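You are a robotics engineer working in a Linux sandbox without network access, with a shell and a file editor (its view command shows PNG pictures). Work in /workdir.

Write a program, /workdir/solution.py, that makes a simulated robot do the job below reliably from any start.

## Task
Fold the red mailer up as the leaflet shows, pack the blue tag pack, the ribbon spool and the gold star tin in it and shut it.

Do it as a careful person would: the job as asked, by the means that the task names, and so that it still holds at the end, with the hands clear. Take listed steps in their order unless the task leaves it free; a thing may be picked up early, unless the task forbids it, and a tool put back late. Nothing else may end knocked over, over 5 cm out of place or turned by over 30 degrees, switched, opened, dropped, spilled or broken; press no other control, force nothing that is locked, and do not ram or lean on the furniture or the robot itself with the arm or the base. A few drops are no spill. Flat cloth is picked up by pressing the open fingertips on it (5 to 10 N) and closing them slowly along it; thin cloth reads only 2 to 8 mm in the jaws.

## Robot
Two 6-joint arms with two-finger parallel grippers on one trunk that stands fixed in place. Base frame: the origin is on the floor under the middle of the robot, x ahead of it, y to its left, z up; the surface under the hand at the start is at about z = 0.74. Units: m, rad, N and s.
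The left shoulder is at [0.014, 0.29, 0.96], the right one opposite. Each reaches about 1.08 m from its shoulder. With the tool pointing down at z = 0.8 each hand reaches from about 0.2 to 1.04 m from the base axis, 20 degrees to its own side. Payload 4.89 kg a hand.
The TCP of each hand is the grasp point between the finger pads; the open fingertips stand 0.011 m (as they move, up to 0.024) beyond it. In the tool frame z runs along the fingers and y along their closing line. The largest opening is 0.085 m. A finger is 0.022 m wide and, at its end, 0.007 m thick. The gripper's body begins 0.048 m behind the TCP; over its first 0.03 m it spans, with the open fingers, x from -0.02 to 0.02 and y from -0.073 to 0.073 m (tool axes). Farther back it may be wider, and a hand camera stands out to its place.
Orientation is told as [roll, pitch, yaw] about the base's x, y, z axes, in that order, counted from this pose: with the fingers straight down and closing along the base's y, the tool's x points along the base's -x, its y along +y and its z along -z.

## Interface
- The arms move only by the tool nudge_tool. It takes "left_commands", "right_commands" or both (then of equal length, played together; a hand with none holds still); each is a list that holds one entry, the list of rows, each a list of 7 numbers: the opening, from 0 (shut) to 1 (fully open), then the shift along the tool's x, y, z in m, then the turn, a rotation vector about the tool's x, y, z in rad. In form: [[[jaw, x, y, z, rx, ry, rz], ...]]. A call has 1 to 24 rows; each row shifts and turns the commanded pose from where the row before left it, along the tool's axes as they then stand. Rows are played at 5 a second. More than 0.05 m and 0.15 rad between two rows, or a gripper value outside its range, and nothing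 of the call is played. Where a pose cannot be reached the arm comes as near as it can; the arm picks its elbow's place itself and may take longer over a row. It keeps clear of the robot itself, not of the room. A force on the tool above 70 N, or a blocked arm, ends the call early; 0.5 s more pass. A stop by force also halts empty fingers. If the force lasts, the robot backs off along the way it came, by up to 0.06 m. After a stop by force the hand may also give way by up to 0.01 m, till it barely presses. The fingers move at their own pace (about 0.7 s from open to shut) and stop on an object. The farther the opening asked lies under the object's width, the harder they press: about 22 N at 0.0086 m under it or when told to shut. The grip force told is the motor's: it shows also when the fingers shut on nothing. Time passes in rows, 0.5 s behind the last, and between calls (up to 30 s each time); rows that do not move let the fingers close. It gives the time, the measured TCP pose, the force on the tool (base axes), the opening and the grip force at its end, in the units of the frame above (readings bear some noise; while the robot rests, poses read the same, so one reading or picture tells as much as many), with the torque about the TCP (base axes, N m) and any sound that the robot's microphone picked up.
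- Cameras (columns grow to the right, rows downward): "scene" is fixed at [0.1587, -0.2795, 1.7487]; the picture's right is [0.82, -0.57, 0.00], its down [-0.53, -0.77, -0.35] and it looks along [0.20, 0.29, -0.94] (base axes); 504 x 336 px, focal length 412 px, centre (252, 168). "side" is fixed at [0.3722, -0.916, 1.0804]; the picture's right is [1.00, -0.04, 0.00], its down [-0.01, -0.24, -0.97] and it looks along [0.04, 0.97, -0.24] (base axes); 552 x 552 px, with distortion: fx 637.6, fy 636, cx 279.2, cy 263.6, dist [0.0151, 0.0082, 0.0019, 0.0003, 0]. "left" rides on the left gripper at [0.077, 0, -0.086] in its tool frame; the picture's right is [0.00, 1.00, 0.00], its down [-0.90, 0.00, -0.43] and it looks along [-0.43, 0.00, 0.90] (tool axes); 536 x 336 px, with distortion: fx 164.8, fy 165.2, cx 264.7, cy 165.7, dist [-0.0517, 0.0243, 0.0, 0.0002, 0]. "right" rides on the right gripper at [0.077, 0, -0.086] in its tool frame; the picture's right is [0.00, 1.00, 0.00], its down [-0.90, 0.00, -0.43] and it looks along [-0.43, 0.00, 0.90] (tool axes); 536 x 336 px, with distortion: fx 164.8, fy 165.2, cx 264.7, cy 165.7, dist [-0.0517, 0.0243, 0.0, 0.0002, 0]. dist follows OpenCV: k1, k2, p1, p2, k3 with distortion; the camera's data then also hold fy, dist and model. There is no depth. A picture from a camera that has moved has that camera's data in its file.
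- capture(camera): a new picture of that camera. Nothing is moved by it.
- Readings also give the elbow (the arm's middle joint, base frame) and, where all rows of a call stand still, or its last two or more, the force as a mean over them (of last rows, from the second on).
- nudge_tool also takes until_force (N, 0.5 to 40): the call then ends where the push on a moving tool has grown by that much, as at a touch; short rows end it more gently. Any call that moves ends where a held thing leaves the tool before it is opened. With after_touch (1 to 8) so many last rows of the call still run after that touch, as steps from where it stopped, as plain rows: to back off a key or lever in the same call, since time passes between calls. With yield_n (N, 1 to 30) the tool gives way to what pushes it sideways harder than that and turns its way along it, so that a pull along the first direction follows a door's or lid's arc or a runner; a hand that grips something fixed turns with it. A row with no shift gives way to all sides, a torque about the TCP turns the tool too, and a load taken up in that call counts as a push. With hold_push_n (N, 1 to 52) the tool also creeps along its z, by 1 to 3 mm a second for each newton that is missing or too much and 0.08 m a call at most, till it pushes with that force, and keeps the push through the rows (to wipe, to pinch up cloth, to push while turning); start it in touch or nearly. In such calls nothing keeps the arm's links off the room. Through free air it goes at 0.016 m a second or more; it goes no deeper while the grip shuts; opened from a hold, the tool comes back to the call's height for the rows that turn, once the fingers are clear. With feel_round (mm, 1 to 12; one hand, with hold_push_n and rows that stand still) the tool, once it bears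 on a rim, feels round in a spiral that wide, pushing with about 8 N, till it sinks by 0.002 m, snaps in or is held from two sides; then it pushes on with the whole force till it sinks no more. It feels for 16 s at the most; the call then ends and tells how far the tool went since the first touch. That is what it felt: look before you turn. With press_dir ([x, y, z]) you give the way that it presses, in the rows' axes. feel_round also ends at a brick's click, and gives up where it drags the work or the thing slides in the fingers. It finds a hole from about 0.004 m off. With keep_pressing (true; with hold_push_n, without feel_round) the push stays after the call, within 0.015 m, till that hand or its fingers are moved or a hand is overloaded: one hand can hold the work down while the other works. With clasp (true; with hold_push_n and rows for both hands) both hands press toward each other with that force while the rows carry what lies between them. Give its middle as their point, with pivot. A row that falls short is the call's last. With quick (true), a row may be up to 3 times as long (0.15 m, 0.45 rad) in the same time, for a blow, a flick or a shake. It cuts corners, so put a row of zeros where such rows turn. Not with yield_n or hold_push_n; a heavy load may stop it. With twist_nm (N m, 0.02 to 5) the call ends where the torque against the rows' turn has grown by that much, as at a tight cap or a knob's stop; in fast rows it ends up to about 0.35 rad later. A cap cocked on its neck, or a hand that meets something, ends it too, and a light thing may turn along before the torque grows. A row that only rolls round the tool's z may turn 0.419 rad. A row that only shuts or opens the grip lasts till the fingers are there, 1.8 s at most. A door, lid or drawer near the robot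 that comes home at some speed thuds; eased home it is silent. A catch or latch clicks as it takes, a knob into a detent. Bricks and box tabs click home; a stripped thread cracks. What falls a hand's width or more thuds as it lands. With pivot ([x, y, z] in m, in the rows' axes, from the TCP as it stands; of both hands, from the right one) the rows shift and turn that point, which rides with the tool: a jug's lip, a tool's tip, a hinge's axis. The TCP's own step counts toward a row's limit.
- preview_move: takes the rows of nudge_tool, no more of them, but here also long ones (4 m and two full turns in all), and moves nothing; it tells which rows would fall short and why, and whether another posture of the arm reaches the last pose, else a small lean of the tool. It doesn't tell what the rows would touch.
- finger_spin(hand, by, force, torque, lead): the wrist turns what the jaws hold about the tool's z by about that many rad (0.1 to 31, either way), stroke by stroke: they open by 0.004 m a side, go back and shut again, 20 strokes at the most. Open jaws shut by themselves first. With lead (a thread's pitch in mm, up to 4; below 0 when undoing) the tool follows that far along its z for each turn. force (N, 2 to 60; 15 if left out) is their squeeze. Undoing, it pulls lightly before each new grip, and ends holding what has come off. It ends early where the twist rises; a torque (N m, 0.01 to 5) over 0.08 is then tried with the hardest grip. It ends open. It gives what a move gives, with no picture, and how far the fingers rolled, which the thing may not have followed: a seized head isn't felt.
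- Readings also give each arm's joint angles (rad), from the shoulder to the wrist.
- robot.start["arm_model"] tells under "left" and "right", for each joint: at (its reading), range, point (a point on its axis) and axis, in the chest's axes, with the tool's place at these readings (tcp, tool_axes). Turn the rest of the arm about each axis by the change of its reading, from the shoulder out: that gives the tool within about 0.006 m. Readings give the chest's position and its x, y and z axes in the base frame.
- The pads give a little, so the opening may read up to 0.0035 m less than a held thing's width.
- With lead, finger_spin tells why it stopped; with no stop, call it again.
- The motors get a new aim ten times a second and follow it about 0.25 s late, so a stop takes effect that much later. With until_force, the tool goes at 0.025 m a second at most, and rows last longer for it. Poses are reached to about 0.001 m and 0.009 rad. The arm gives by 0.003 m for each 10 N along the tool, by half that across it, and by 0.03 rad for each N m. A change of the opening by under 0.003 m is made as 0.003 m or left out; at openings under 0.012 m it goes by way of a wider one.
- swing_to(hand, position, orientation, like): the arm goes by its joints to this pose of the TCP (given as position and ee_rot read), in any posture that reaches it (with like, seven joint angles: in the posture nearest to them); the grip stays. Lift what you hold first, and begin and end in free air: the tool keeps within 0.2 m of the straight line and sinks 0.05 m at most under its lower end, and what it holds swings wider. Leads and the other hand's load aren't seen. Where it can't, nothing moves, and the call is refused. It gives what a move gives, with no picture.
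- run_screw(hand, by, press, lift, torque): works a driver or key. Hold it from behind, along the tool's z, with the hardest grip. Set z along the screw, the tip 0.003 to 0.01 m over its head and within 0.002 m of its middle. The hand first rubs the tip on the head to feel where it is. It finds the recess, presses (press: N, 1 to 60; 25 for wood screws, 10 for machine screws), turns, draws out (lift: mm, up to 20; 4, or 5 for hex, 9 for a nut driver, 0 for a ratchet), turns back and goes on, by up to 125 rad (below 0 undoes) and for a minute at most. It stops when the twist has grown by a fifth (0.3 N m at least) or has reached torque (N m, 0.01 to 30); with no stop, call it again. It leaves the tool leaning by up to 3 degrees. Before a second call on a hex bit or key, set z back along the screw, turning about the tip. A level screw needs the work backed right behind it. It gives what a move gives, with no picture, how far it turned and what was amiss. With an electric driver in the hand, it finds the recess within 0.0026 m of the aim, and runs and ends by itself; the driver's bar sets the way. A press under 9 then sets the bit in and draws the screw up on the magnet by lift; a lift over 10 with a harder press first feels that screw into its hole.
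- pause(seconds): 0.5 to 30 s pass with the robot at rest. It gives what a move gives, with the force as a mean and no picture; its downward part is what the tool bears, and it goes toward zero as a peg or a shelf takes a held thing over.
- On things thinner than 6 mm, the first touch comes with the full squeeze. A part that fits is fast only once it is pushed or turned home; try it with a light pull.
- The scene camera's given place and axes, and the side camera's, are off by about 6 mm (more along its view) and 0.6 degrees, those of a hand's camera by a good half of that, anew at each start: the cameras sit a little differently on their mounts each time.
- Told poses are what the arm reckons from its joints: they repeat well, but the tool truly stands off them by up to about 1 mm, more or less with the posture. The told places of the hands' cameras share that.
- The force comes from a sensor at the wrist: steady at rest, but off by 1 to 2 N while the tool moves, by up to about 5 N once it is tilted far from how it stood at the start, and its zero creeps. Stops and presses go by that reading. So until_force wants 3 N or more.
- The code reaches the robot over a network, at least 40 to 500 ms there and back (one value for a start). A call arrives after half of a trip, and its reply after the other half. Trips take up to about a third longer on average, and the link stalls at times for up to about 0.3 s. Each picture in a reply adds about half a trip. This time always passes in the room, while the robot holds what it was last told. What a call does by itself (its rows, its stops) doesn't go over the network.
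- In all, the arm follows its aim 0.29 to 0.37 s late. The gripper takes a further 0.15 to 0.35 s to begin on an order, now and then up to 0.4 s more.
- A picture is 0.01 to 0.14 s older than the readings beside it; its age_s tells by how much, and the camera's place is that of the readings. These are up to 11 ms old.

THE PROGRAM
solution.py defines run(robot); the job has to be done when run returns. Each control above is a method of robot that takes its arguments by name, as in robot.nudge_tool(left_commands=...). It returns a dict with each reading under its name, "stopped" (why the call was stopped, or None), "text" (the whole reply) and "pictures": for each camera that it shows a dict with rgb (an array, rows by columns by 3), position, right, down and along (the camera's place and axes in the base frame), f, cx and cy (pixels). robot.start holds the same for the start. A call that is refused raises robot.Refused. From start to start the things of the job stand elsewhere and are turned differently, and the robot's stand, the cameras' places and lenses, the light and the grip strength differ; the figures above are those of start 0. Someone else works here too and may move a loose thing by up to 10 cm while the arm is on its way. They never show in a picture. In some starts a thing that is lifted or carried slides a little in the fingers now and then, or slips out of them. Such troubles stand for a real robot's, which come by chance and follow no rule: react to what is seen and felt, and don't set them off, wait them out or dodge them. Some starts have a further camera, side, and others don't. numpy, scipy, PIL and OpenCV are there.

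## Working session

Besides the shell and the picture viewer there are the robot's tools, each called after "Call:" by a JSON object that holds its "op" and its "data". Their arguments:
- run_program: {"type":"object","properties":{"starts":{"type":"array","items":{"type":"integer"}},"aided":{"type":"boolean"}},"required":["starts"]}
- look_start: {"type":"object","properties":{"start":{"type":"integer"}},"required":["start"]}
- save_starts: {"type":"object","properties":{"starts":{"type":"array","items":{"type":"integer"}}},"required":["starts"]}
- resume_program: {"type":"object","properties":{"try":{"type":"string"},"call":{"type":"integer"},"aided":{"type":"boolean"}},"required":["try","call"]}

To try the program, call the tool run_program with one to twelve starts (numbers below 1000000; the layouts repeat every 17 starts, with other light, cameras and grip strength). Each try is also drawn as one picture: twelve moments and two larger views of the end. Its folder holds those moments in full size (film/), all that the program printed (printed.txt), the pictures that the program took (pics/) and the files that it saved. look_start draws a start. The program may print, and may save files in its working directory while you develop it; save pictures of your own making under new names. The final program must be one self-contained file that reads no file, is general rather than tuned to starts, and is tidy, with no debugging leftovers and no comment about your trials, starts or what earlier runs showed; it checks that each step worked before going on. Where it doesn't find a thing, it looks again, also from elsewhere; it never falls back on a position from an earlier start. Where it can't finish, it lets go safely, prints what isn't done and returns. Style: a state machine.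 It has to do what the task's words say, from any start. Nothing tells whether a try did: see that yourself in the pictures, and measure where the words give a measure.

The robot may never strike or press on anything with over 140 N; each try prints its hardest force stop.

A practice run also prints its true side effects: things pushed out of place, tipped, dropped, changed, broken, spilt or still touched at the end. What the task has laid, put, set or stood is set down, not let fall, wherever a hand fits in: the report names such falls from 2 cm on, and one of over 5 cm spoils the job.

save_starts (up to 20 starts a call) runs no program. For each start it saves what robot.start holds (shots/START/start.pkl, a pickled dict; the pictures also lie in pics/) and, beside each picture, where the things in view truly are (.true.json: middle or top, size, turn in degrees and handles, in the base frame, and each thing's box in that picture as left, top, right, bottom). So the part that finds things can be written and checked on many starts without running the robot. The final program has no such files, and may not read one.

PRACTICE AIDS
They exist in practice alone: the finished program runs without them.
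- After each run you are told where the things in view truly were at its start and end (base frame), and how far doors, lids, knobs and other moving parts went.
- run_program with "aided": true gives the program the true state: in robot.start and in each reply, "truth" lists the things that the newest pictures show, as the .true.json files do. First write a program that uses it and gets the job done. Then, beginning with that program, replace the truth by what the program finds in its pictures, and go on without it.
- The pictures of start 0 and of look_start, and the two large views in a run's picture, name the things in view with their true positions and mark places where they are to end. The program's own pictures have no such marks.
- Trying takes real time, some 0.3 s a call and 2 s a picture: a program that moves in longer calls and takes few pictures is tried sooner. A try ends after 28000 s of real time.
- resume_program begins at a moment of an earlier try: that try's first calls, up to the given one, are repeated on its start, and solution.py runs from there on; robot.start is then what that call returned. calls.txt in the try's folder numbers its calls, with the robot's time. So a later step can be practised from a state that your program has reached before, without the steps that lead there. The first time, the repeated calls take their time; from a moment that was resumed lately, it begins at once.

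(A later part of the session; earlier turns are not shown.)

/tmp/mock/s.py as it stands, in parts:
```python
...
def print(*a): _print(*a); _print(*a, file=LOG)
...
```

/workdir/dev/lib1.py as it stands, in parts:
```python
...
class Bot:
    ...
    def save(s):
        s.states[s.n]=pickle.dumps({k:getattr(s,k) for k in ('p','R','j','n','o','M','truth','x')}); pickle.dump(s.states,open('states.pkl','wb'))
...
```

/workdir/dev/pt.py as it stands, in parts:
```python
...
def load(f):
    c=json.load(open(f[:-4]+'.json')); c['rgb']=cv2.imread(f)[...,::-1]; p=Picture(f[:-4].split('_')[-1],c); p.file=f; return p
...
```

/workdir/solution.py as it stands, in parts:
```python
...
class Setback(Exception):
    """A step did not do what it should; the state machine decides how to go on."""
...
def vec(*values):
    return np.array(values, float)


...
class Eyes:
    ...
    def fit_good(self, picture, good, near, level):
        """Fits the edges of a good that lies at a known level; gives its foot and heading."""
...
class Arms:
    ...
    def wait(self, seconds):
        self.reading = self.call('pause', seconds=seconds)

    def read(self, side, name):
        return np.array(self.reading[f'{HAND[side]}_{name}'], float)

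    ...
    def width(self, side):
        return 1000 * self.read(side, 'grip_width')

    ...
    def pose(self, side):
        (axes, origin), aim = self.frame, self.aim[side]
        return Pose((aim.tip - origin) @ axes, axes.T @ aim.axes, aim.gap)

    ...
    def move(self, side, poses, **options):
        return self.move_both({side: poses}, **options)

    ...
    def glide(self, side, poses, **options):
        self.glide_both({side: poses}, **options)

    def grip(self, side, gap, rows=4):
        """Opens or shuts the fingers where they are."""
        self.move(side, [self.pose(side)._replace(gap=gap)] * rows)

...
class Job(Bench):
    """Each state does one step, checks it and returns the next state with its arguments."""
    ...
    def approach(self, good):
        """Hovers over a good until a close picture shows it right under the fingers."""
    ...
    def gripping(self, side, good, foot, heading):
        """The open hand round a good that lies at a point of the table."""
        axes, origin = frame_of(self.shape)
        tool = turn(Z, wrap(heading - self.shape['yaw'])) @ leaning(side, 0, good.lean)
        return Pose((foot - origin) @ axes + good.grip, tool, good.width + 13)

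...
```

```bash
cd /workdir && cat dev/tail.py; cat dev/build.sh
```

```text
# ======================================================================= dev only
import pickle, glob, time, os
np.set_printoptions(precision=1, suppress=True, linewidth=250)
SHORT = {'front wall': 'F', 'back wall': 'B', 'lid': 'lid', 'flap': 'tk'}
TRUE = {'front wall': 'front wall', 'back wall': 'back wall', 'lid': 'lid', 'flap': 'tuck flap'}
for _s in ('right', 'left'):
    for _k, _t, _c in (('wing', 'lid wing', 'w'), ('back ear', 'back ear', 'be'), ('front ear', 'front ear', 'fe'),
                       ('outer', 'outer wall', 'o'), ('rim', 'wall top', 't'), ('inner', 'inner wall', 'i')):
        SHORT[f'{_s} {_k}'] = _s[0].upper() + _c; TRUE[f'{_s} {_k}'] = f'{_s} {_t}'
LOG = open('log.txt', 'w', buffering=1)
_print = print
def print(*a): _print(*a); _print(*a, file=LOG)
def log(*a): _print(*a, file=LOG)
class Spy:
    def __init__(s, robot, n=0):
        s.r, s.n, s.start, s.Refused, s.truth, s.job, s.prev, s.prevg = robot, n, robot.start, robot.Refused, {}, None, {}, {}
        s.note(robot.start)
    def note(s, L): s.truth.update({t['name']: t for t in L.get('truth', [])})
    def true(s):
        d = {k: s.truth['red mailer ' + v]['now'] for k, v in TRUE.items() if 'red mailer ' + v in s.truth}
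        if 'red mailer' in s.truth:
            m = s.truth['red mailer']; d.update(x=m['centre'][0] * 1e3, y=m['centre'][1] * 1e3, yaw=m['yaw'])
        return d
    def __getattr__(s, name):
        def f(**kw):
            import sys
            fr = sys._getframe(1); fault = None
            while fr and not isinstance(fr.f_locals.get('self'), Bench): fr = fr.f_back
            if fr and name == 'nudge_tool':
                SEEN[fr.f_code.co_name] += 1; fault = FAULTS.get((fr.f_code.co_name, SEEN[fr.f_code.co_name]))
            if fault is not None:
                for h in ('left_commands', 'right_commands'):
                    if h in kw: kw[h] = [[[1, 0, 0, 0, 0, 0, 0]] * 4] if fault == 'open' else [kw[h][0][:fault]]
            s.n += 1; L = getattr(s.r, name)(**kw); s.note(L)
            if fault is not None: L = dict(L, stopped='injected fault')
            if name == 'preview_move': log(f'#{s.n} preview', L['text'][:150].replace('\n', ' ')); return L
            fr = sys._getframe(1); where = []
            while fr and len(where) < 1:
                if isinstance(fr.f_locals.get('self'), Bench): where.append(f'{fr.f_code.co_name}:{fr.f_lineno}')
                fr = fr.f_back
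            t = f'#{s.n} {where[0] if where else ""}'
            if name == 'capture':
                if os.path.exists('/workdir/dev/pt.py'): pickle.dump((kw['camera'], s.truth), open(f'truth_{s.n}.pkl', 'wb'))
                t = None
            else:
                A, o = s.job.arms.frame; t += f" t{L['time']:.0f}"
                for h in ('left', 'right'):
                    if h + '_commands' in kw or name == 'pause':
                        R = Rotation.from_euler('xyz', L[h + '_ee_rot']).as_matrix() @ HANGING; w = L[h + '_grip_width'] * 1e3
                        tip = (np.array(L[h + '_position']) * 1e3 - TABLE + R[:, 2] * overhang(w) - o) @ A
                        F = np.array(L[h + '_contact_force']) @ A
                        t += f" {h[0]}({tip[0]:.1f},{tip[1]:.1f},{tip[2]:.1f})" + (f" F({F[0]:.0f},{F[1]:.0f},{F[2]:.0f})" if np.abs(F).max() > 2 else '') + (f' w{w:.1f}' if w > .4 else '')
                st = L['stopped'] or ''
                t += ' TOUCH' if 'as much as was asked' in st else ' LEFT' if 'held thing left' in st else ' ' + st[:150] if st else ''
                t += ''.join(' !' + l[:200] for l in L['text'].split('\n') if 'hear' in l or 'out of reach' in l)
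            d = s.true(); ch = ''
            for k, v in d.items():
                if abs(v - s.prev.get(k, 0)) >= 1.5: ch += f' {SHORT.get(k, k)}={v:.0f}'; s.prev[k] = v
            if s.job and s.job.shape:
                A, o = frame_of(s.job.shape)
                for g in GOODS:
                    if g in s.truth:
                        c = np.array(s.truth[g]['centre']) * 1e3 - TABLE
                        if np.linalg.norm(c - s.prevg.get(g, c + 9)) > 2:
                            s.prevg[g] = c; q = (c - o) @ A; ch += f" {g.split()[-1]}({q[0]:.0f},{q[1]:.0f},{q[2]:.0f}" + (f" tilt{s.truth[g]['tilt']}" if s.truth[g]['tilt'] else '') + ')'
            if t or ch: log(t or f'#{s.n}', '>>' + ch if ch else '')
            return L
        return f
class DevJob(Job):
    def step(self, state):
        spy = self.arms.robot; d = {k: v for k, v in self.__dict__.items() if k not in ('arms', 'eyes', 'step', 'ATTEMPTS', 'overview')}
        d['visits'] = self.visits - Counter([state])
        a = {k: v for k, v in self.arms.__dict__.items() if k != 'robot'}; a['aim'] = {k: tuple(v) for k, v in a['aim'].items()}
        a['reading'] = {k: v for k, v in a['reading'].items() if k != 'pictures'}
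        pickle.dump((state, d, a, self.eyes.mounts, spy.truth), open(f'state_{spy.n}.pkl', 'wb'))
        log(f'=== {state} after call {spy.n}')
        nxt = super().step(state)
        return FAULTS.pop(state[0], nxt)
    def adopt(self, shape):
        super().adopt(shape); d = self.arms.robot.true()
        log(f'   saw', ' '.join(f"{SHORT.get(k, k)}={shape[k]:.0f}" + (f"({shape[k] - d[k]:+.1f})" if k in d else '') for k in (*PLACE, *getattr(self.eyes, 'free', ()))), 'agree %.2f' % getattr(self.eyes, 'agreed', 0))
_agreement = Eyes.agreement
def _agree(self, *a): self.agreed = _agreement(self, *a); return self.agreed
Eyes.agreement = _agree
_refine = Eyes.refine
def _refinew(self, p, shape, folds, **k): self.free = folds; return _refine(self, p, shape, folds, **k)
Eyes.refine = _refinew
_find, _fit = Eyes.find_good, Eyes.fit_good
def _true(g): 
    t = SPY[0].truth.get(g.name); return (np.array(t['centre']) * 1e3 - TABLE - 8 * Z, t['yaw']) if t else (np.zeros(3), 0)
def _findw(self, p, g, *a):
    r = _find(self, p, g, *a); e = (r[0] - _true(g)[0])[:2]
    if np.linalg.norm(e) > 12 or r[1] < 0.13 or len(p) == 1: log(f'   find {g.colour} score {r[1]:.2f} err', e.round(), [q.camera for q in p])
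    return r
def _fitw(self, p, g, *a):
    r = _fit(self, p, g, *a); c, yaw = _true(g); log(f'   fit {g.colour} err', r[0] - c, '' if g.round else round(wrap(r[1] - yaw, 90), 1)); return r
Eyes.find_good, Eyes.fit_good = _findw, _fitw
_table, _room = Eyes.find_table, Eyes.find_route
def _tablew(self, p): A, c = r = _table(self, p); log('   table', c, round(np.degrees(np.arctan2(A[1, 0], A[0, 0])))); return r
def _roomw(self, *a): r = _room(self, *a); log('   room', r); return r
Eyes.find_table, Eyes.find_route = _tablew, _roomw
SPY = []; SEEN = Counter()
_low = lowering_lid
def lowering_lid(side, lid, flap, *a): return _low(side, lid, flap + FAULTS.get('flap', 0) * (SPY[0].job.attempt == 0) * np.clip((lid - 22) / 18, 0, 1), *a)
def run(robot):
    spy = Spy(robot, RESUME[1] if RESUME else 0); state = ('search',)
    if RESUME:
        state, d, a, mounts, spy.truth = pickle.load(open(glob.glob(f'/workdir/runs/{RESUME[0]:03d}_*{RESUME[2]}')[0] + f'/state_{RESUME[1]}.pkl', 'rb'))
        spy.start = dict(a['reading'], **robot.start); job = DevJob(spy); job.__dict__.update(d); job.eyes.mounts = mounts
        job.arms.__dict__.update(a, aim={k: Pose(*v) for k, v in a['aim'].items()})
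    else: job = DevJob(spy)
    spy.job = job; SPY.append(spy)
    if STOP:
        step = job.step
        job.step = lambda st: None if st[0] == STOP or ' '.join(map(str, st)) == STOP else step(st)
    if ONCE: job.ATTEMPTS = ONCE
    job.run(state)
#!/bin/bash
# build.sh final | build.sh dev [RESUME] [STOP] [ATTEMPTS]
cd /workdir; cat dev/src/*.py > solution.py
if [ "$1" = dev ]; then echo "RESUME, STOP, ONCE, FAULTS = ${2:-None}, '${3}', ${4:-0}, dict([${5}])" >> solution.py; cat dev/tail.py >> solution.py; fi
```

```bash
cd /workdir && sed -n 60,120p dev/src/10_model.py; grep -n -A22 "^#205" runs/058_start228/log.txt | cut -c1-300; for f in runs/058_start*/log.txt runs/049_start*/log.txt; do echo $f; grep -E "pick:[0-9]+ .* w(4|5)" $f | cut -c1-140 | awk 'NR<=12' | grep -v -E "w5[6-9]|w6" ; done 2>/dev/null | head -90
```

```text
        add(part(side, 'outer'), 'floor', SIDE_X, strip(SIDE_X, 166.4, 62.5))
        add(part(side, 'rim'), part(side, 'outer'), 166.4, strip(166.4, INNER_X, 59))
        add(part(side, 'inner'), part(side, 'rim'), INNER_X, inner)
    return panels


PANELS = cut_blank()
PLACE = ('x', 'y', 'yaw')
SPRINGY = ('back wall', 'front wall', 'flap')


def flat_blank(x, y, yaw):
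    """A shape: the mailer's place and the angle of every fold."""
    return dict(dict.fromkeys(PANELS, 0.0), x=x, y=y, yaw=yaw)


def frame_of(shape):
    return turn(Z, shape['yaw']), vec(shape['x'], shape['y'], 0)


def unfold(shape):
    """For each panel, the rotation and shift that take it from the blank to its place."""
    poses = {None: frame_of(shape)}
    for name, panel in PANELS.items():
        axes, origin = poses[panel.parent]
        folded = axes @ turn(panel.axis, shape[name])
        poses[name] = folded, origin + (axes - folded) @ panel.hinge
    del poses[None]
    return poses


# ----------------------------------------------------------------------------- the goods

THICKNESS, BOARD = 16.0, 8.0


class Good:
    """A flat thing to pack: gripped across its width, set down at spot with a leaning hand."""

    def __init__(self, name, colour, width, length, spot, lean):
        self.name, self.colour, self.width, self.length = name, colour, width, length
        self.spot, self.lean = vec(*spot, 2 * HALF_CARD), lean
        self.grip = (3 + 11 * sin(lean)) * Z
        self.round = width == length
        if self.round:
            corners = [(cos(a), sin(a), 0) for a in range(0, 360, 8)]
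        else:
            corners = [(1, -1, 0), (1, 1, 0), (-1, 1, 0), (-1, -1, 0)]
        points, directions = outline(np.array(corners) * vec(width, length, 0) / 2, 4)
        self.points, self.normals = points + 1.8 * directions, np.cross(directions, Z)


PACK = Good('blue tag pack', 'blue', 45, 75, (-16, 4), 5)
SPOOL = Good('ribbon spool', 'white', 54, 54, (18, 29), 18)
TIN = Good('gold star tin', 'gold', 50, 50, (18, -25), 0)
GOODS = {good.name: good for good in (PACK, SPOOL, TIN)}
ROOM_X = 69.5


runs/058_start225/log.txt
#215 pick:1469 t457 r(346.4,-94.1,12.1) w43.9 
#216 pick:1472 t459 r(346.6,-94.8,104.8) w43.9 >> pack(346,-94,109)
#248 pick:1469 t506 r(392.9,-269.7,15.0) w53.1 
#249 pick:1472 t508 r(394.2,-269.7,107.6) w53.1 >> spool(395,-269,109)
#271 pick:1469 t541 r(371.5,-182.7,11.5) w50.2 >> tin(371,-182,18)
#272 pick:1472 t543 r(371.3,-183.2,104.8) w50.2 >> tin(371,-182,112)
runs/058_start226/log.txt
#215 pick:1469 t442 r(360.3,-43.8,11.8) w41.7 
#216 pick:1472 t444 r(359.3,-44.2,105.0) w41.7 >> pack(359,-44,110)
#246 pick:1469 t487 r(347.6,-225.0,15.1) w53.7 
#247 pick:1472 t489 r(346.7,-224.1,107.3) w53.7 >> spool(347,-222,108)
#269 pick:1469 t520 r(352.3,-135.0,12.3) w49.5 
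#270 pick:1472 t522 r(352.5,-135.1,104.7) w49.5 >> tin(352,-135,108)
runs/058_start227/log.txt
#214 pick:1469 t423 r(482.5,-188.0,12.9) w42.0 >> pack(482,-189,18)
#215 pick:1472 t425 r(482.7,-189.0,105.1) w42.0 >> pack(483,-189,110)
#245 pick:1469 t466 r(311.3,-242.3,15.4) w53.9 
#246 pick:1472 t468 r(311.2,-243.0,108.1) w53.9 >> spool(311,-243,110)
#268 pick:1469 t496 r(395.7,-216.5,11.9) w49.9 
#269 pick:1472 t498 r(396.0,-217.5,103.6) w49.9 >> tin(396,-218,108)
runs/058_start228/log.txt
#213 pick:1469 t441 r(355.2,-93.9,12.9) w40.0 !heard: crack 
#232 pick:1469 t469 r(354.7,-92.6,12.5) w40.4 
#233 pick:1472 t471 r(356.0,-91.9,104.5) w40.4 >> pack(356,-92,108)
#263 pick:1469 t514 r(370.5,-276.0,15.6) w53.6 >> spool(372,-275,18)
#264 pick:1472 t516 r(371.1,-276.0,108.1) w53.6 >> spool(372,-275,110)
#286 pick:1469 t546 r(361.8,-185.6,12.5) w49.6 
runs/058_start230/log.txt
#213 pick:1469 t457 r(354.1,9.9,12.0) w43.9 
#214 pick:1472 t459 r(353.5,10.3,104.8) w43.9 >> pack(354,10,109)
#244 pick:1469 t504 r(414.3,-162.3,15.5) w54.0 
#245 pick:1472 t506 r(414.2,-161.9,108.0) w54.0 >> spool(414,-161,109)
#267 pick:1469 t537 r(385.2,-77.4,11.7) w49.9 >> tin(386,-76,18)
#268 pick:1472 t539 r(384.6,-76.3,103.9) w49.9 >> tin(384,-75,110)
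runs/058_start231/log.txt
#213 pick:1469 t406 r(352.9,-93.4,12.3) w44.0 
#214 pick:1472 t408 r(353.0,-93.1,105.3) w44.0 >> pack(353,-93,109)
#248 pick:1469 t447 r(391.6,-270.4,15.9) w54.0 
#249 pick:1472 t449 r(392.2,-270.1,105.9) w44.0 LEFT >> spool(391,-269,16)
#273 pick:1469 t474 r(390.3,-268.8,15.6) w53.7 
#274 pick:1472 t476 r(390.4,-269.2,107.6) w53.7 >> spool(391,-269,108)
#296 pick:1469 t502 r(373.7,-183.8,11.8) w49.7 
#297 pick:1472 t504 r(372.6,-182.7,104.2) w49.7 >> tin(373,-182,110)
runs/058_start234/log.txt
#236 pick:1469 t466 r(521.9,-31.3,12.7) w44.5 >> pack(521,-29,18)
#237 pick:1472 t468 r(521.5,-31.8,104.8) w44.5 >> pack(521,-29,110)
#267 pick:1469 t509 r(378.3,-75.7,15.9) w54.0 
#268 pick:1472 t511 r(378.9,-75.8,108.2) w54.0 >> spool(379,-74,109)
#290 pick:1469 t540 r(451.9,-54.5,12.1) w50.1 
#291 pick:1472 t542 r(451.8,-54.0,104.7) w50.1 >> tin(452,-52,109)
runs/058_start237/log.txt
#273 pick:1469 t493 r(220.8,-229.3,13.2) w43.5 
#274 pick:1472 t495 r(222.0,-228.9,105.8) w43.5 >> pack(221,-228,108)
#305 pick:1469 t538 r(48.3,-281.2,15.5) w54.0 >> spool(48,-280,16)
#306 pick:1472 t540 r(49.5,-280.9,108.0) w54.0 >> spool(50,-281,109)
#328 pick:1469 t567 r(134.8,-255.4,11.6) w50.0 
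#329 pick:1472 t569 r(134.6,-254.2,103.8) w50.0 >> tin(135,-253,109)
runs/049_start205/log.txt
#214 pick:1464 t438 r(354.2,-118.5,12.7) w42.8 
#215 pick:1467 t440 r(353.8,-119.6,104.5) w42.8 >> pack(353,-120,108)
#247 pick:1464 t484 r(329.4,-296.7,15.6) w53.6 
#248 pick:1467 t486 r(329.8,-297.8,108.2) w53.6 >> spool(330,-298,109)
#270 pick:1464 t516 r(342.9,-210.0,12.1) w49.6 >> tin(342,-209,18)
#271 pick:1467 t518 r(343.2,-208.5,104.6) w49.6 >> tin(343,-207,110)
runs/049_start215/log.txt
#215 pick:1464 t457 r(364.4,-103.4,12.3) w42.3 
#216 pick:1467 t459 r(364.8,-101.8,104.6) w42.3 >> pack(365,-102,104)
#250 pick:1464 t506 r(338.7,-279.7,15.2) F(1,-1,3) w53.9 
#251 pick:1467 t508 r(338.5,-281.1,108.1) w53.9 >> spool(339,-280,109)
#273 pick:1464 t540 r(352.0,-192.7,11.8) w49.3 
#274 pick:1467 t542 r(351.0,-193.0,104.8) w49.3 >> tin(351,-193,109)
runs/049_start223/log.txt
#214 pick:1464 t480 r(363.6,-4.5,12.3) w44.3 
#215 pick:1467 t482 r(363.6,-4.4,105.1) w44.3 >> pack(364,-5,110)
#245 pick:1464 t531 r(370.8,-185.4,15.4) w53.9 >> spool(370,-185,19)
#246 pick:1467 t534 r(371.5,-185.4,108.2) w53.9 >> spool(371,-185,111)
#268 pick:1464 t567 r(368.7,-94.7,11.9) w49.9 
#269 pick:1467 t570 r(368.3,-94.5,104.1) w49.9 >> tin(369,-94,108)
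```

```bash
cd /workdir && ls runs/058_start228; sed -n 205,225p runs/058_start228/calls.txt | cut -c1-400; python3 -c "
import pickle
d=pickle.load(open('shots/0/start.pkl','rb')) if __import__('os').path.exists('shots/0/start.pkl') else None
print(d and d['text'][:3000])
"
```

```text
calls.txt
film
film.png
log.txt
pics
printed.txt
solution.py
state_0.pkl
state_10.pkl
state_109.pkl
state_128.pkl
state_142.pkl
state_159.pkl
state_180.pkl
state_197.pkl
state_216.pkl
state_240.pkl
state_246.pkl
state_248.pkl
state_271.pkl
state_294.pkl
state_313.pkl
state_331.pkl
state_344.pkl
state_350.pkl
state_43.pkl
state_54.pkl
state_73.pkl
state_90.pkl
truth_10.pkl
truth_107.pkl
truth_108.pkl
truth_109.pkl
truth_115.pkl
truth_116.pkl
truth_126.pkl
truth_127.pkl
truth_128.pkl
truth_13.pkl
truth_14.pkl
truth_140.pkl
truth_141.pkl
truth_142.pkl
truth_15.pkl
truth_157.pkl
truth_158.pkl
truth_159.pkl
truth_165.pkl
truth_166.pkl
truth_178.pkl
truth_179.pkl
truth_180.pkl
truth_195.pkl
truth_196.pkl
truth_197.pkl
truth_2.pkl
truth_200.pkl
truth_201.pkl
truth_202.pkl
truth_205.pkl
truth_206.pkl
truth_209.pkl
truth_217.pkl
truth_218.pkl
truth_219.pkl
truth_221.pkl
truth_224.pkl
truth_225.pkl
truth_228.pkl
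truth_240.pkl
truth_242.pkl
truth_248.pkl
truth_250.pkl
truth_251.pkl
truth_252.pkl
truth_255.pkl
truth_256.pkl
truth_259.pkl
truth_271.pkl
truth_273.pkl
truth_274.pkl
truth_275.pkl
truth_278.pkl
truth_279.pkl
truth_282.pkl
truth_294.pkl
truth_3.pkl
truth_300.pkl
truth_301.pkl
truth_311.pkl
truth_312.pkl
truth_313.pkl
truth_318.pkl
truth_319.pkl
truth_329.pkl
truth_330.pkl
truth_331.pkl
truth_335.pkl
truth_336.pkl
truth_342.pkl
truth_343.pkl
truth_344.pkl
truth_356.pkl
truth_357.pkl
truth_358.pkl
truth_41.pkl
truth_42.pkl
truth_43.pkl
truth_5.pkl
truth_52.pkl
truth_53.pkl
truth_54.pkl
truth_6.pkl
truth_60.pkl
truth_61.pkl
truth_71.pkl
truth_72.pkl
truth_73.pkl
truth_79.pkl
truth_8.pkl
truth_80.pkl
truth_88.pkl
truth_89.pkl
truth_9.pkl
truth_90.pkl
truth_96.pkl
truth_97.pkl
205 425.2 s capture
206 425.7 s capture
207 427.3 s preview_move
208 431.5 s nudge_tool
209 431.7 s capture
210 433.4 s nudge_tool
211 435.7 s nudge_tool
212 437.1 s nudge_tool
213 440.6 s nudge_tool
214 442.2 s nudge_tool
215 444.0 s nudge_tool
216 447.8 s nudge_tool
217 447.9 s capture
218 448.2 s capture
219 448.5 s capture
220 450.8 s nudge_tool
221 450.9 s capture
222 451.4 s preview_move
223 454.4 s nudge_tool
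224 454.6 s capture
225 454.9 s capture
time: 0.0
left_position: [0.5512, 0.103, 1.0675]
left_ee_rot: [-0.002, 0.003, 0.003]
left_contact_force: [0.0, 0.0, 0.0]
left_torque: [0.0, 0.0, 0.0]
left_grip_width: 0.0853
left_grasp_force: 0.2
left_joint angles: [0.34, 0.197, 0.0, 1.545, 1.738, 1.569, 0.344]
left_elbow: [0.1358, 0.3852, 1.3771]
right_position: [0.58, -0.4036, 1.0182]
right_ee_rot: [0.0, 0.0, 0.0]
right_contact_force: [0.0, 0.0, 0.0]
right_torque: [0.0, 0.0, 0.0]
right_grip_width: 0.0853
right_grasp_force: 0.1
right_joint angles: [-0.229, 0.072, 0.0, 1.819, 1.892, 1.571, -0.229]
right_elbow: [0.091, -0.42, 1.384]
chest position: [-0.0, 0.0001, 0.9601]
chest axes: [[1.0, 0.0, 0.0], [0.0, 1.0, 0.0], [0.0, 0.0, 1.0]]
```

```bash
cd /workdir && python3 - <<'E'
import re
s=open('dev/tail.py').read()
s=s.replace("""(f' w{w:.1f}' if w > .4 else '')""","""(f" w{w:.1f} g{L[h + '_grasp_force']:.0f}" if w > .4 else '')""")
open('dev/tail.py','w').write(s)
E
dev/build.sh dev "(58,197,228)" 'make_room' 1 ''
cat >> solution.py <<'E'

def _pick(self, good):
    arms = self.arms
    side, foot, heading, picture = self.approach(good)
    def at(level):
        return self.gripping(side, good, vec(*foot[:2], level), heading)
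    arms.glide(side, [at(55), at(28)])
    arms.move(side, [at(-6)], step=4, until_force=4)
    level = arms.pose(side).tip[2] - at(-3).tip[2]
    foot, _ = self.eyes.fit_good(picture, good, foot, level)
    arms.glide(side, [at(level)])
    for gap in (47, 46, 45, 44.5, 44, 43.5, 43, 42, 41, 40, 39, 38, 37, 36, 35):
        arms.grip(side, gap, 5)
        a = arms.width(side), arms.read(side, 'grasp_force'), 'crack' in arms.reading['text']
        arms.wait(2)
        b = arms.width(side), arms.read(side, 'grasp_force'), 'crack' in arms.reading['text']
        arms.grip(side, 54, 4)
        print(gap, a, b, 'open', round(arms.width(side), 1))
    raise Setback('end')
Job.pick = _pick
E
```

```text
(no output)
```

Call:
{"op": "resume_program", "data": {"try": "058_start228", "call": 197, "aided": true}}

```text
start 228: the program ran to its end; ended at 541 s after 65 calls; force stops 0; side effects: tag pack broken; picture: runs/059_start228/film.png
truly, at the start (base frame, m): red mailer middle [0.394, 0.166, 0.741], turned -89.0 degrees; blue tag pack middle [0.52, -0.183, 0.756], turned -85.0 degrees; red mailer inside top [0.398, 0.166, 0.743], turned -89.0 degrees; ribbon spool middle [0.341, -0.2, 0.756], turned -85.0 degrees; gold star tin middle [0.43, -0.191, 0.756], turned -85.0 degrees; red mailer back wall middle [0.493, 0.168, 0.741], turned to -0.0 degrees (shut 90.0, open 0.0); red mailer lid middle [0.589, 0.169, 0.741], turned to -0.0 degrees (shut 90.0, open 0.0); red mailer left back ear middle [0.49, 0.285, 0.741], turned to 0.0 degrees (shut 90.0, open 0.0); red mailer left lid wing middle [0.588, 0.278, 0.741], turned to 0.0 degrees (shut 90.0, open 0.0); goods board middle [0.43, -0.191, 0.744], turned -85.0 degrees; red mailer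 right back ear middle [0.493, 0.05, 0.741], turned to 0.0 degrees (shut 90.0, open 0.0); red mailer right lid wing middle [0.59, 0.059, 0.741], turned to 0.0 degrees (shut 90.0, open 0.0); red mailer tuck flap middle [0.682, 0.17, 0.741], turned to -0.0 degrees (shut 90.0, open 0.0); red mailer left outer wall middle [0.393, 0.296, 0.741], turned to 0.0 degrees (shut 90.0, open 0.0); red mailer left wall top middle [0.392, 0.336, 0.741], turned to 0.0 degrees (shut 90.0, open 0.0); red mailer right outer wall middle [0.396, 0.036, 0.741], turned to 0.0 degrees (shut 90.0, open 0.0)
truly, at the end (base frame, m): red mailer middle [0.611, 0.174, 0.741], turned -89.0 degrees; blue tag pack middle [0.52, -0.182, 0.756], turned -85.0 degrees; red mailer inside top [0.615, 0.174, 0.743], turned -89.0 degrees; ribbon spool middle [0.341, -0.2, 0.756], turned -85.0 degrees; gold star tin middle [0.43, -0.191, 0.756], turned -85.0 degrees; red mailer right lid wing middle [0.675, 0.065, 0.875], turned to 0.1 degrees (shut 90.0, open 0.0); red mailer left lid wing middle [0.672, 0.284, 0.875], turned to 0.0 degrees (shut 90.0, open 0.0); red mailer right wall top middle [0.612, 0.083, 0.814], turned to 93.7 degrees (shut 90.0, open 0.0); red mailer left wall top middle [0.61, 0.264, 0.814], turned to 93.7 degrees (shut 90.0, open 0.0); red mailer right front ear middle [0.578, 0.083, 0.777], turned to 89.5 degrees (shut 90.0, open 0.0); red mailer left front ear middle [0.575, 0.263, 0.777], turned to 89.5 degrees (shut 90.0, open 0.0); red mailer right outer wall middle [0.612, 0.08, 0.778], turned to 89.6 degrees (shut 90.0, open 0.0); red mailer left outer wall middle [0.61, 0.267, 0.778], turned to 89.6 degrees (shut 90.0, open 0.0); red mailer tuck flap middle [0.664, 0.174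, 0.966], turned to 17.1 degrees (shut 90.0, open 0.0); red mailer right inner wall middle [0.612, 0.087, 0.778], turned to 85.7 degrees (shut 90.0, open 0.0); red mailer left inner wall middle [0.61, 0.26, 0.778], turned to 85.8 degrees (shut 90.0, open 0.0)
truly, parts that move: red mailer back wall turns from 90 (shut) to 0 (open) degrees: -0 at the start, -0 to 161.3 on the way, 89.2 at the end; red mailer lid turns from 90 (shut) to 0 (open) degrees: -0 at the start, -0 to 8.5 on the way, 0.8 at the end; red mailer left back ear turns from 90 (shut) to 0 (open) degrees: 0 at the start, -74.4 to 152.3 on the way, 89.5 at the end; red mailer left lid wing turns from 90 (shut) to 0 (open) degrees: 0 at the start, 0 to 0 on the way, 0 at the end; red mailer right back ear turns from 90 (shut) to 0 (open) degrees: 0 at the start, -74.4 to 151.8 on the way, 89.5 at the end; red mailer right lid wing turns from 90 (shut) to 0 (open) degrees: 0 at the start, 0 to 0.1 on the way, 0.1 at the end; red mailer tuck flap turns from 90 (shut) to 0 (open) degrees: -0 at the start, -7.1 to 79.6 on the way, 17.1 at the end; red mailer left outer wall turns from 90 (shut) to 0 (open) degrees: 0 at the start, 0 to 90.4 on the way, 89.6 at the end
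pack blue tag pack
47 (np.float64(47.199999999999996), array(0.1), False) (np.float64(47.199999999999996), array(0.), False) open 54.4
46 (np.float64(46.4), array(0.), False) (np.float64(46.4), array(0.), False) open 54.4
45 (np.float64(45.199999999999996), array(0.1), False) (np.float64(45.199999999999996), array(0.), False) open 54.4
44.5 (np.float64(45.199999999999996), array(2.), False) (np.float64(45.199999999999996), array(1.6), False) open 53.6
44 (np.float64(44.8), array(3.4), False) (np.float64(44.8), array(3.3), False) open 54.4
43.5 (np.float64(44.8), array(4.1), False) (np.float64(44.8), array(4.1), False) open 54.4
43 (np.float64(42.8), array(0.), False) (np.float64(42.8), array(0.), False) open 54.0
42 (np.float64(42.4), array(1.7), False) (np.float64(42.4), array(1.8), False) open 54.4
41 (np.float64(41.2), array(1.8), False) (np.float64(41.2), array(1.6), False) open 54.0
40 (np.float64(41.2), array(3.5), False) (np.float64(41.2), array(3.2), False) open 53.6
39 (np.float64(40.800000000000004), array(6.4), False) (np.float64(40.800000000000004), array(7.1), False) open 54.4
38 (np.float64(40.4), array(14.3), False) (np.float64(40.4), array(14.), False) open 54.0
37 (np.float64(40.4), array(16.3), False) (np.float64(40.4), array(16.3), False) open 53.6
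36 (np.float64(40.4), array(20.7), False) (np.float64(40.4), array(20.6), False) open 54.4
35 (np.float64(40.4), array(24.3), False) (np.float64(40.4), array(25.1), False) open 54.4
  setback: end
Not done: "pack blue tag pack" and the steps after it.
```

```bash
cd /workdir && sed -n '/^#209/,$p' runs/059_start228/log.txt | cut -c1-200 | head -80
```

```text
(no output)
```

```bash
cd /workdir && python3 - <<'E'
import pickle,glob
for r in sorted(glob.glob('runs/058_start*'))+['runs/059_start228']:
    fs=sorted(glob.glob(r+'/truth_*.pkl'),key=lambda f:int(f.split('_')[-1][:-4]))
    for f in (fs[0],fs[-1]):
        cam,t=pickle.load(open(f,'rb'))
        print(f,{k:v for k,v in t.get('blue tag pack',{}).items() if k not in('box','centre','name')})
E
```

```text
runs/058_start225/truth_2.pkl {'size': [0.075, 0.045, 0.016], 'yaw': -75.0, 'tilt': 0, 'foot_top_z': [0.748, 0.764]}
runs/058_start225/truth_343.pkl {'size': [0.075, 0.045, 0.016], 'yaw': 4.0, 'tilt': 0, 'foot_top_z': [0.743, 0.759]}
runs/058_start226/truth_2.pkl {'size': [0.075, 0.045, 0.016], 'yaw': -93.0, 'tilt': 0, 'foot_top_z': [0.748, 0.764]}
runs/058_start226/truth_341.pkl {'size': [0.075, 0.045, 0.016], 'yaw': -175.0, 'tilt': 0, 'foot_top_z': [0.743, 0.759]}
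runs/058_start227/truth_2.pkl {'size': [0.075, 0.045, 0.016], 'yaw': -161.0, 'tilt': 0, 'foot_top_z': [0.748, 0.764]}
runs/058_start227/truth_341.pkl {'size': [0.075, 0.045, 0.016], 'yaw': -175.0, 'tilt': 0, 'foot_top_z': [0.743, 0.759]}
runs/058_start228/truth_2.pkl {'size': [0.075, 0.045, 0.016], 'yaw': -85.0, 'tilt': 0, 'foot_top_z': [0.748, 0.764]}
runs/058_start228/truth_358.pkl {'size': [0.075, 0.045, 0.016], 'yaw': 5.0, 'tilt': 0, 'foot_top_z': [0.743, 0.759]}
runs/058_start230/truth_2.pkl {'size': [0.075, 0.045, 0.016], 'yaw': -80.0, 'tilt': 0, 'foot_top_z': [0.748, 0.764]}
runs/058_start230/truth_339.pkl {'size': [0.075, 0.045, 0.016], 'yaw': -4.0, 'tilt': 0, 'foot_top_z': [0.743, 0.759]}
runs/058_start231/truth_2.pkl {'size': [0.075, 0.045, 0.016], 'yaw': -76.0, 'tilt': 0, 'foot_top_z': [0.748, 0.764]}
runs/058_start231/truth_368.pkl {'size': [0.075, 0.045, 0.016], 'yaw': 2.0, 'tilt': 0, 'foot_top_z': [0.743, 0.759]}
runs/058_start234/truth_2.pkl {'size': [0.075, 0.045, 0.016], 'yaw': 179.0, 'tilt': 0, 'foot_top_z': [0.748, 0.764]}
runs/058_start234/truth_364.pkl {'size': [0.075, 0.045, 0.016], 'yaw': 164.0, 'tilt': 0, 'foot_top_z': [0.743, 0.759]}
runs/058_start237/truth_2.pkl {'size': [0.075, 0.045, 0.016], 'yaw': -148.0, 'tilt': 0, 'foot_top_z': [0.748, 0.764]}
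runs/058_start237/truth_400.pkl {'size': [0.075, 0.045, 0.016], 'yaw': 20.0, 'tilt': 0, 'foot_top_z': [0.743, 0.759]}
runs/059_start228/truth_200.pkl {'size': [0.075, 0.045, 0.016], 'yaw': -85.0, 'tilt': 0, 'foot_top_z': [0.748, 0.764]}
runs/059_start228/truth_209.pkl {'size': [0.075, 0.045, 0.016], 'yaw': -85.0, 'tilt': 0, 'foot_top_z': [0.748, 0.764]}
```

```bash
cd /workdir && tail -62 runs/059_start228/log.txt | cut -c1-200; ls runs/059_start228/pics | tail
```

```text
#217 _pick:1726 t449 l(-169.8,-48.9,200.7) r(355.5,-95.1,12.2) w46.4 g0 
#218 _pick:1728 t450 r(355.6,-95.3,12.6) w54.4 g0 
46 (np.float64(46.4), array(0.), False) (np.float64(46.4), array(0.), False) open 54.4
#219 _pick:1724 t452 r(355.6,-95.4,12.1) w45.2 g0 
#220 _pick:1726 t455 l(-169.8,-48.9,200.7) r(355.6,-95.4,12.1) w45.2 g0 
#221 _pick:1728 t456 r(355.3,-95.5,12.8) w54.4 g0 
45 (np.float64(45.199999999999996), array(0.1), False) (np.float64(45.199999999999996), array(0.), False) open 54.4
#222 _pick:1724 t458 r(355.5,-95.3,12.6) w45.2 g2 >> pack(355,-96,18)
#223 _pick:1726 t461 l(-169.8,-48.9,200.7) r(355.5,-95.3,12.6) w45.2 g2 
#224 _pick:1728 t462 r(355.2,-95.3,12.0) w53.6 g0 
44.5 (np.float64(45.199999999999996), array(2.), False) (np.float64(45.199999999999996), array(1.6), False) open 53.6
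#225 _pick:1724 t464 r(355.5,-95.3,12.6) w44.8 g3 >> pack(354,-96,16)
#226 _pick:1726 t467 l(-169.8,-48.9,200.7) r(355.4,-95.3,12.7) w44.8 g3 
#227 _pick:1728 t468 r(355.4,-95.3,12.5) w54.4 g0 
44 (np.float64(44.8), array(3.4), False) (np.float64(44.8), array(3.3), False) open 54.4
#228 _pick:1724 t470 r(355.3,-95.2,12.8) w44.8 g4 
#229 _pick:1726 t473 l(-169.8,-48.9,200.7) r(355.3,-95.2,12.8) w44.8 g4 
#230 _pick:1728 t475 r(355.2,-95.0,12.7) w54.4 g0 
43.5 (np.float64(44.8), array(4.1), False) (np.float64(44.8), array(4.1), False) open 54.4
#231 _pick:1724 t477 r(355.6,-95.2,12.4) w42.8 g0 LEFT 
#232 _pick:1724 t478 r(355.5,-95.2,12.4) w42.8 g0 
#233 _pick:1726 t481 l(-169.8,-48.9,200.7) r(355.5,-95.2,12.4) w42.8 g0 
#234 _pick:1728 t482 r(355.3,-95.3,12.5) w54.0 g0 
43 (np.float64(42.8), array(0.), False) (np.float64(42.8), array(0.), False) open 54.0
#235 _pick:1724 t484 r(355.4,-95.4,12.2) w42.4 g2 
#236 _pick:1726 t487 l(-169.8,-48.9,200.7) r(355.4,-95.4,12.3) w42.4 g2 
#237 _pick:1728 t488 r(355.3,-95.3,12.1) w54.4 g0 
42 (np.float64(42.4), array(1.7), False) (np.float64(42.4), array(1.8), False) open 54.4
#238 _pick:1724 t490 r(355.2,-95.1,14.3) w50.8 g0 LEFT !heard: crack 
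#239 _pick:1724 t492 r(355.4,-95.1,12.7) w41.2 g2 
#240 _pick:1726 t494 l(-169.8,-48.9,200.7) r(355.4,-95.1,12.7) w41.2 g2 
#241 _pick:1728 t496 r(355.3,-95.1,12.9) w54.0 g0 
41 (np.float64(41.2), array(1.8), False) (np.float64(41.2), array(1.6), False) open 54.0
#242 _pick:1724 t498 r(355.0,-95.1,12.8) w41.2 g4 
#243 _pick:1726 t500 l(-169.8,-48.9,200.7) r(355.0,-95.1,12.8) w41.2 g3 
#244 _pick:1728 t502 r(355.2,-95.1,12.8) w53.6 g0 
40 (np.float64(41.2), array(3.5), False) (np.float64(41.2), array(3.2), False) open 53.6
#245 _pick:1724 t504 r(355.4,-95.3,12.7) w40.8 g6 
#246 _pick:1726 t506 l(-169.8,-48.9,200.7) r(355.3,-95.3,12.7) w40.8 g7 
#247 _pick:1728 t508 r(355.5,-94.8,12.8) w54.4 g0 
39 (np.float64(40.800000000000004), array(6.4), False) (np.float64(40.800000000000004), array(7.1), False) open 54.4
#248 _pick:1724 t510 r(355.7,-94.9,12.7) w40.4 g14 
#249 _pick:1726 t512 l(-169.8,-48.9,200.7) r(355.7,-94.9,12.6) w40.4 g14 
#250 _pick:1728 t514 r(355.3,-95.2,12.2) w54.0 g0 
38 (np.float64(40.4), array(14.3), False) (np.float64(40.4), array(14.), False) open 54.0
#251 _pick:1724 t516 r(355.6,-95.1,12.7) w40.4 g16 
#252 _pick:1726 t518 l(-169.8,-48.9,200.7) r(355.6,-95.1,12.7) w40.4 g16 
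#253 _pick:1728 t520 r(355.5,-94.9,12.8) w53.6 g0 
37 (np.float64(40.4), array(16.3), False) (np.float64(40.4), array(16.3), False) open 53.6
#254 _pick:1724 t522 r(355.5,-95.0,12.9) w40.4 g21 
#255 _pick:1726 t525 l(-169.8,-48.9,200.7) r(355.5,-95.0,12.9) w40.4 g21 
#256 _pick:1728 t527 r(355.2,-95.2,12.4) w54.4 g0 
36 (np.float64(40.4), array(20.7), False) (np.float64(40.4), array(20.6), False) open 54.4
#257 _pick:1724 t529 r(355.3,-95.1,13.3) w40.4 g24 
#258 _pick:1726 t532 l(-169.8,-48.9,200.7) r(355.3,-95.1,13.3) w40.4 g25 
#259 _pick:1728 t533 r(355.4,-94.9,12.6) w54.4 g0 
35 (np.float64(40.4), array(24.3), False) (np.float64(40.4), array(25.1), False) open 54.4
  setback: end
#260 withdraw:988 t535 r(355.7,-94.3,12.5) w70.4 g0 
#261 withdraw:991 t537 r(352.0,-95.2,67.1) w70.4 g0 
#262 park:849 t541 r(169.8,-49.7,199.5) 
Not done: "pack blue tag pack" and the steps after it.
239_left.json
239_left.png
240_right.json
240_right.png
243_right.json
243_right.png
244_scene.json
244_scene.png
247_right.json
247_right.png
```

```bash
cd /workdir && ls runs/058_start228/pics | tr '\n' ' ' | cut -c1-1500; python3 - <<'E'
from PIL import Image
import glob
fs=sorted(glob.glob('runs/058_start228/pics/*_right.png'))
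print(fs[-22:])
E
```

```text
000_left.json 000_left.png 000_right.json 000_right.png 000_scene.json 000_scene.png 000_side.json 000_side.png 003_left.json 003_left.png 004_right.json 004_right.png 006_left.json 006_left.png 007_right.json 007_right.png 010_left.json 010_left.png 011_right.json 011_right.png 012_scene.json 012_scene.png 016_scene.json 016_scene.png 017_left.json 017_left.png 018_right.json 018_right.png 052_scene.json 052_scene.png 053_left.json 053_left.png 054_right.json 054_right.png 067_scene.json 067_scene.png 068_left.json 068_left.png 069_right.json 069_right.png 076_left.json 076_left.png 077_right.json 077_right.png 090_scene.json 090_scene.png 091_left.json 091_left.png 092_right.json 092_right.png 099_left.json 099_left.png 100_right.json 100_right.png 110_scene.json 110_scene.png 111_left.json 111_left.png 112_right.json 112_right.png 119_left.json 119_left.png 120_right.json 120_right.png 132_scene.json 132_scene.png 133_left.json 133_left.png 134_right.json 134_right.png 141_left.json 141_left.png 142_right.json 142_right.png 154_scene.json 154_scene.png 155_left.json 155_left.png 156_right.json 156_right.png 169_scene.json 169_scene.png 170_left.json 170_left.png 171_right.json 171_right.png 187_scene.json 187_scene.png 188_left.json 188_left.png 189_right.json 189_right.png 195_left.json 195_left.png 196_right.json 196_right.png 210_scene.json 210_scene.png 211_left.json 211_left.png 212_right.json 212_right.png 228_scene.json 228_scene.png 229_left.json 229_left.png 230_r
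['runs/058_start228/pics/252_right.png', 'runs/058_start228/pics/254_right.png', 'runs/058_start228/pics/257_right.png', 'runs/058_start228/pics/261_right.png', 'runs/058_start228/pics/274_right.png', 'runs/058_start228/pics/276_right.png', 'runs/058_start228/pics/282_right.png', 'runs/058_start228/pics/286_right.png', 'runs/058_start228/pics/289_right.png', 'runs/058_start228/pics/293_right.png', 'runs/058_start228/pics/306_right.png', 'runs/058_start228/pics/310_right.png', 'runs/058_start228/pics/313_right.png', 'runs/058_start228/pics/317_right.png', 'runs/058_start228/pics/329_right.png', 'runs/058_start228/pics/337_right.png', 'runs/058_start228/pics/350_right.png', 'runs/058_start228/pics/356_right.png', 'runs/058_start228/pics/369_right.png', 'runs/058_start228/pics/374_right.png', 'runs/058_start228/pics/382_right.png', 'runs/058_start228/pics/397_right.png']
```

```bash
cd /workdir && ls runs/058_start228/pics | grep png | sed -n '46,75p' | tr '\n' ' '; python3 - <<'E'
from PIL import Image
import glob
ims=[]
for n in (247,261,276):
    f=glob.glob(f'runs/059_start228/pics/{n}_right.png') or glob.glob(f'runs/058_start228/pics/{n}_right.png')
    im=Image.open(f[0]).crop((168,110,368,300)).resize((600,570),Image.LANCZOS); ims.append(im)
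W=Image.new('RGB',(1800,570))
for i,im in enumerate(ims): W.paste(im,(600*i,0))
W.save('/tmp/pk.png')
E
```

```text
189_right.png 195_left.png 196_right.png 210_scene.png 211_left.png 212_right.png 228_scene.png 229_left.png 230_right.png 233_scene.png 234_left.png 235_right.png 238_right.png 239_scene.png 242_right.png 250_scene.png 251_left.png 252_right.png 254_right.png 257_right.png 258_scene.png 261_right.png 274_right.png 276_right.png 282_right.png 284_scene.png 285_left.png 286_right.png 289_right.png 290_scene.png 
```

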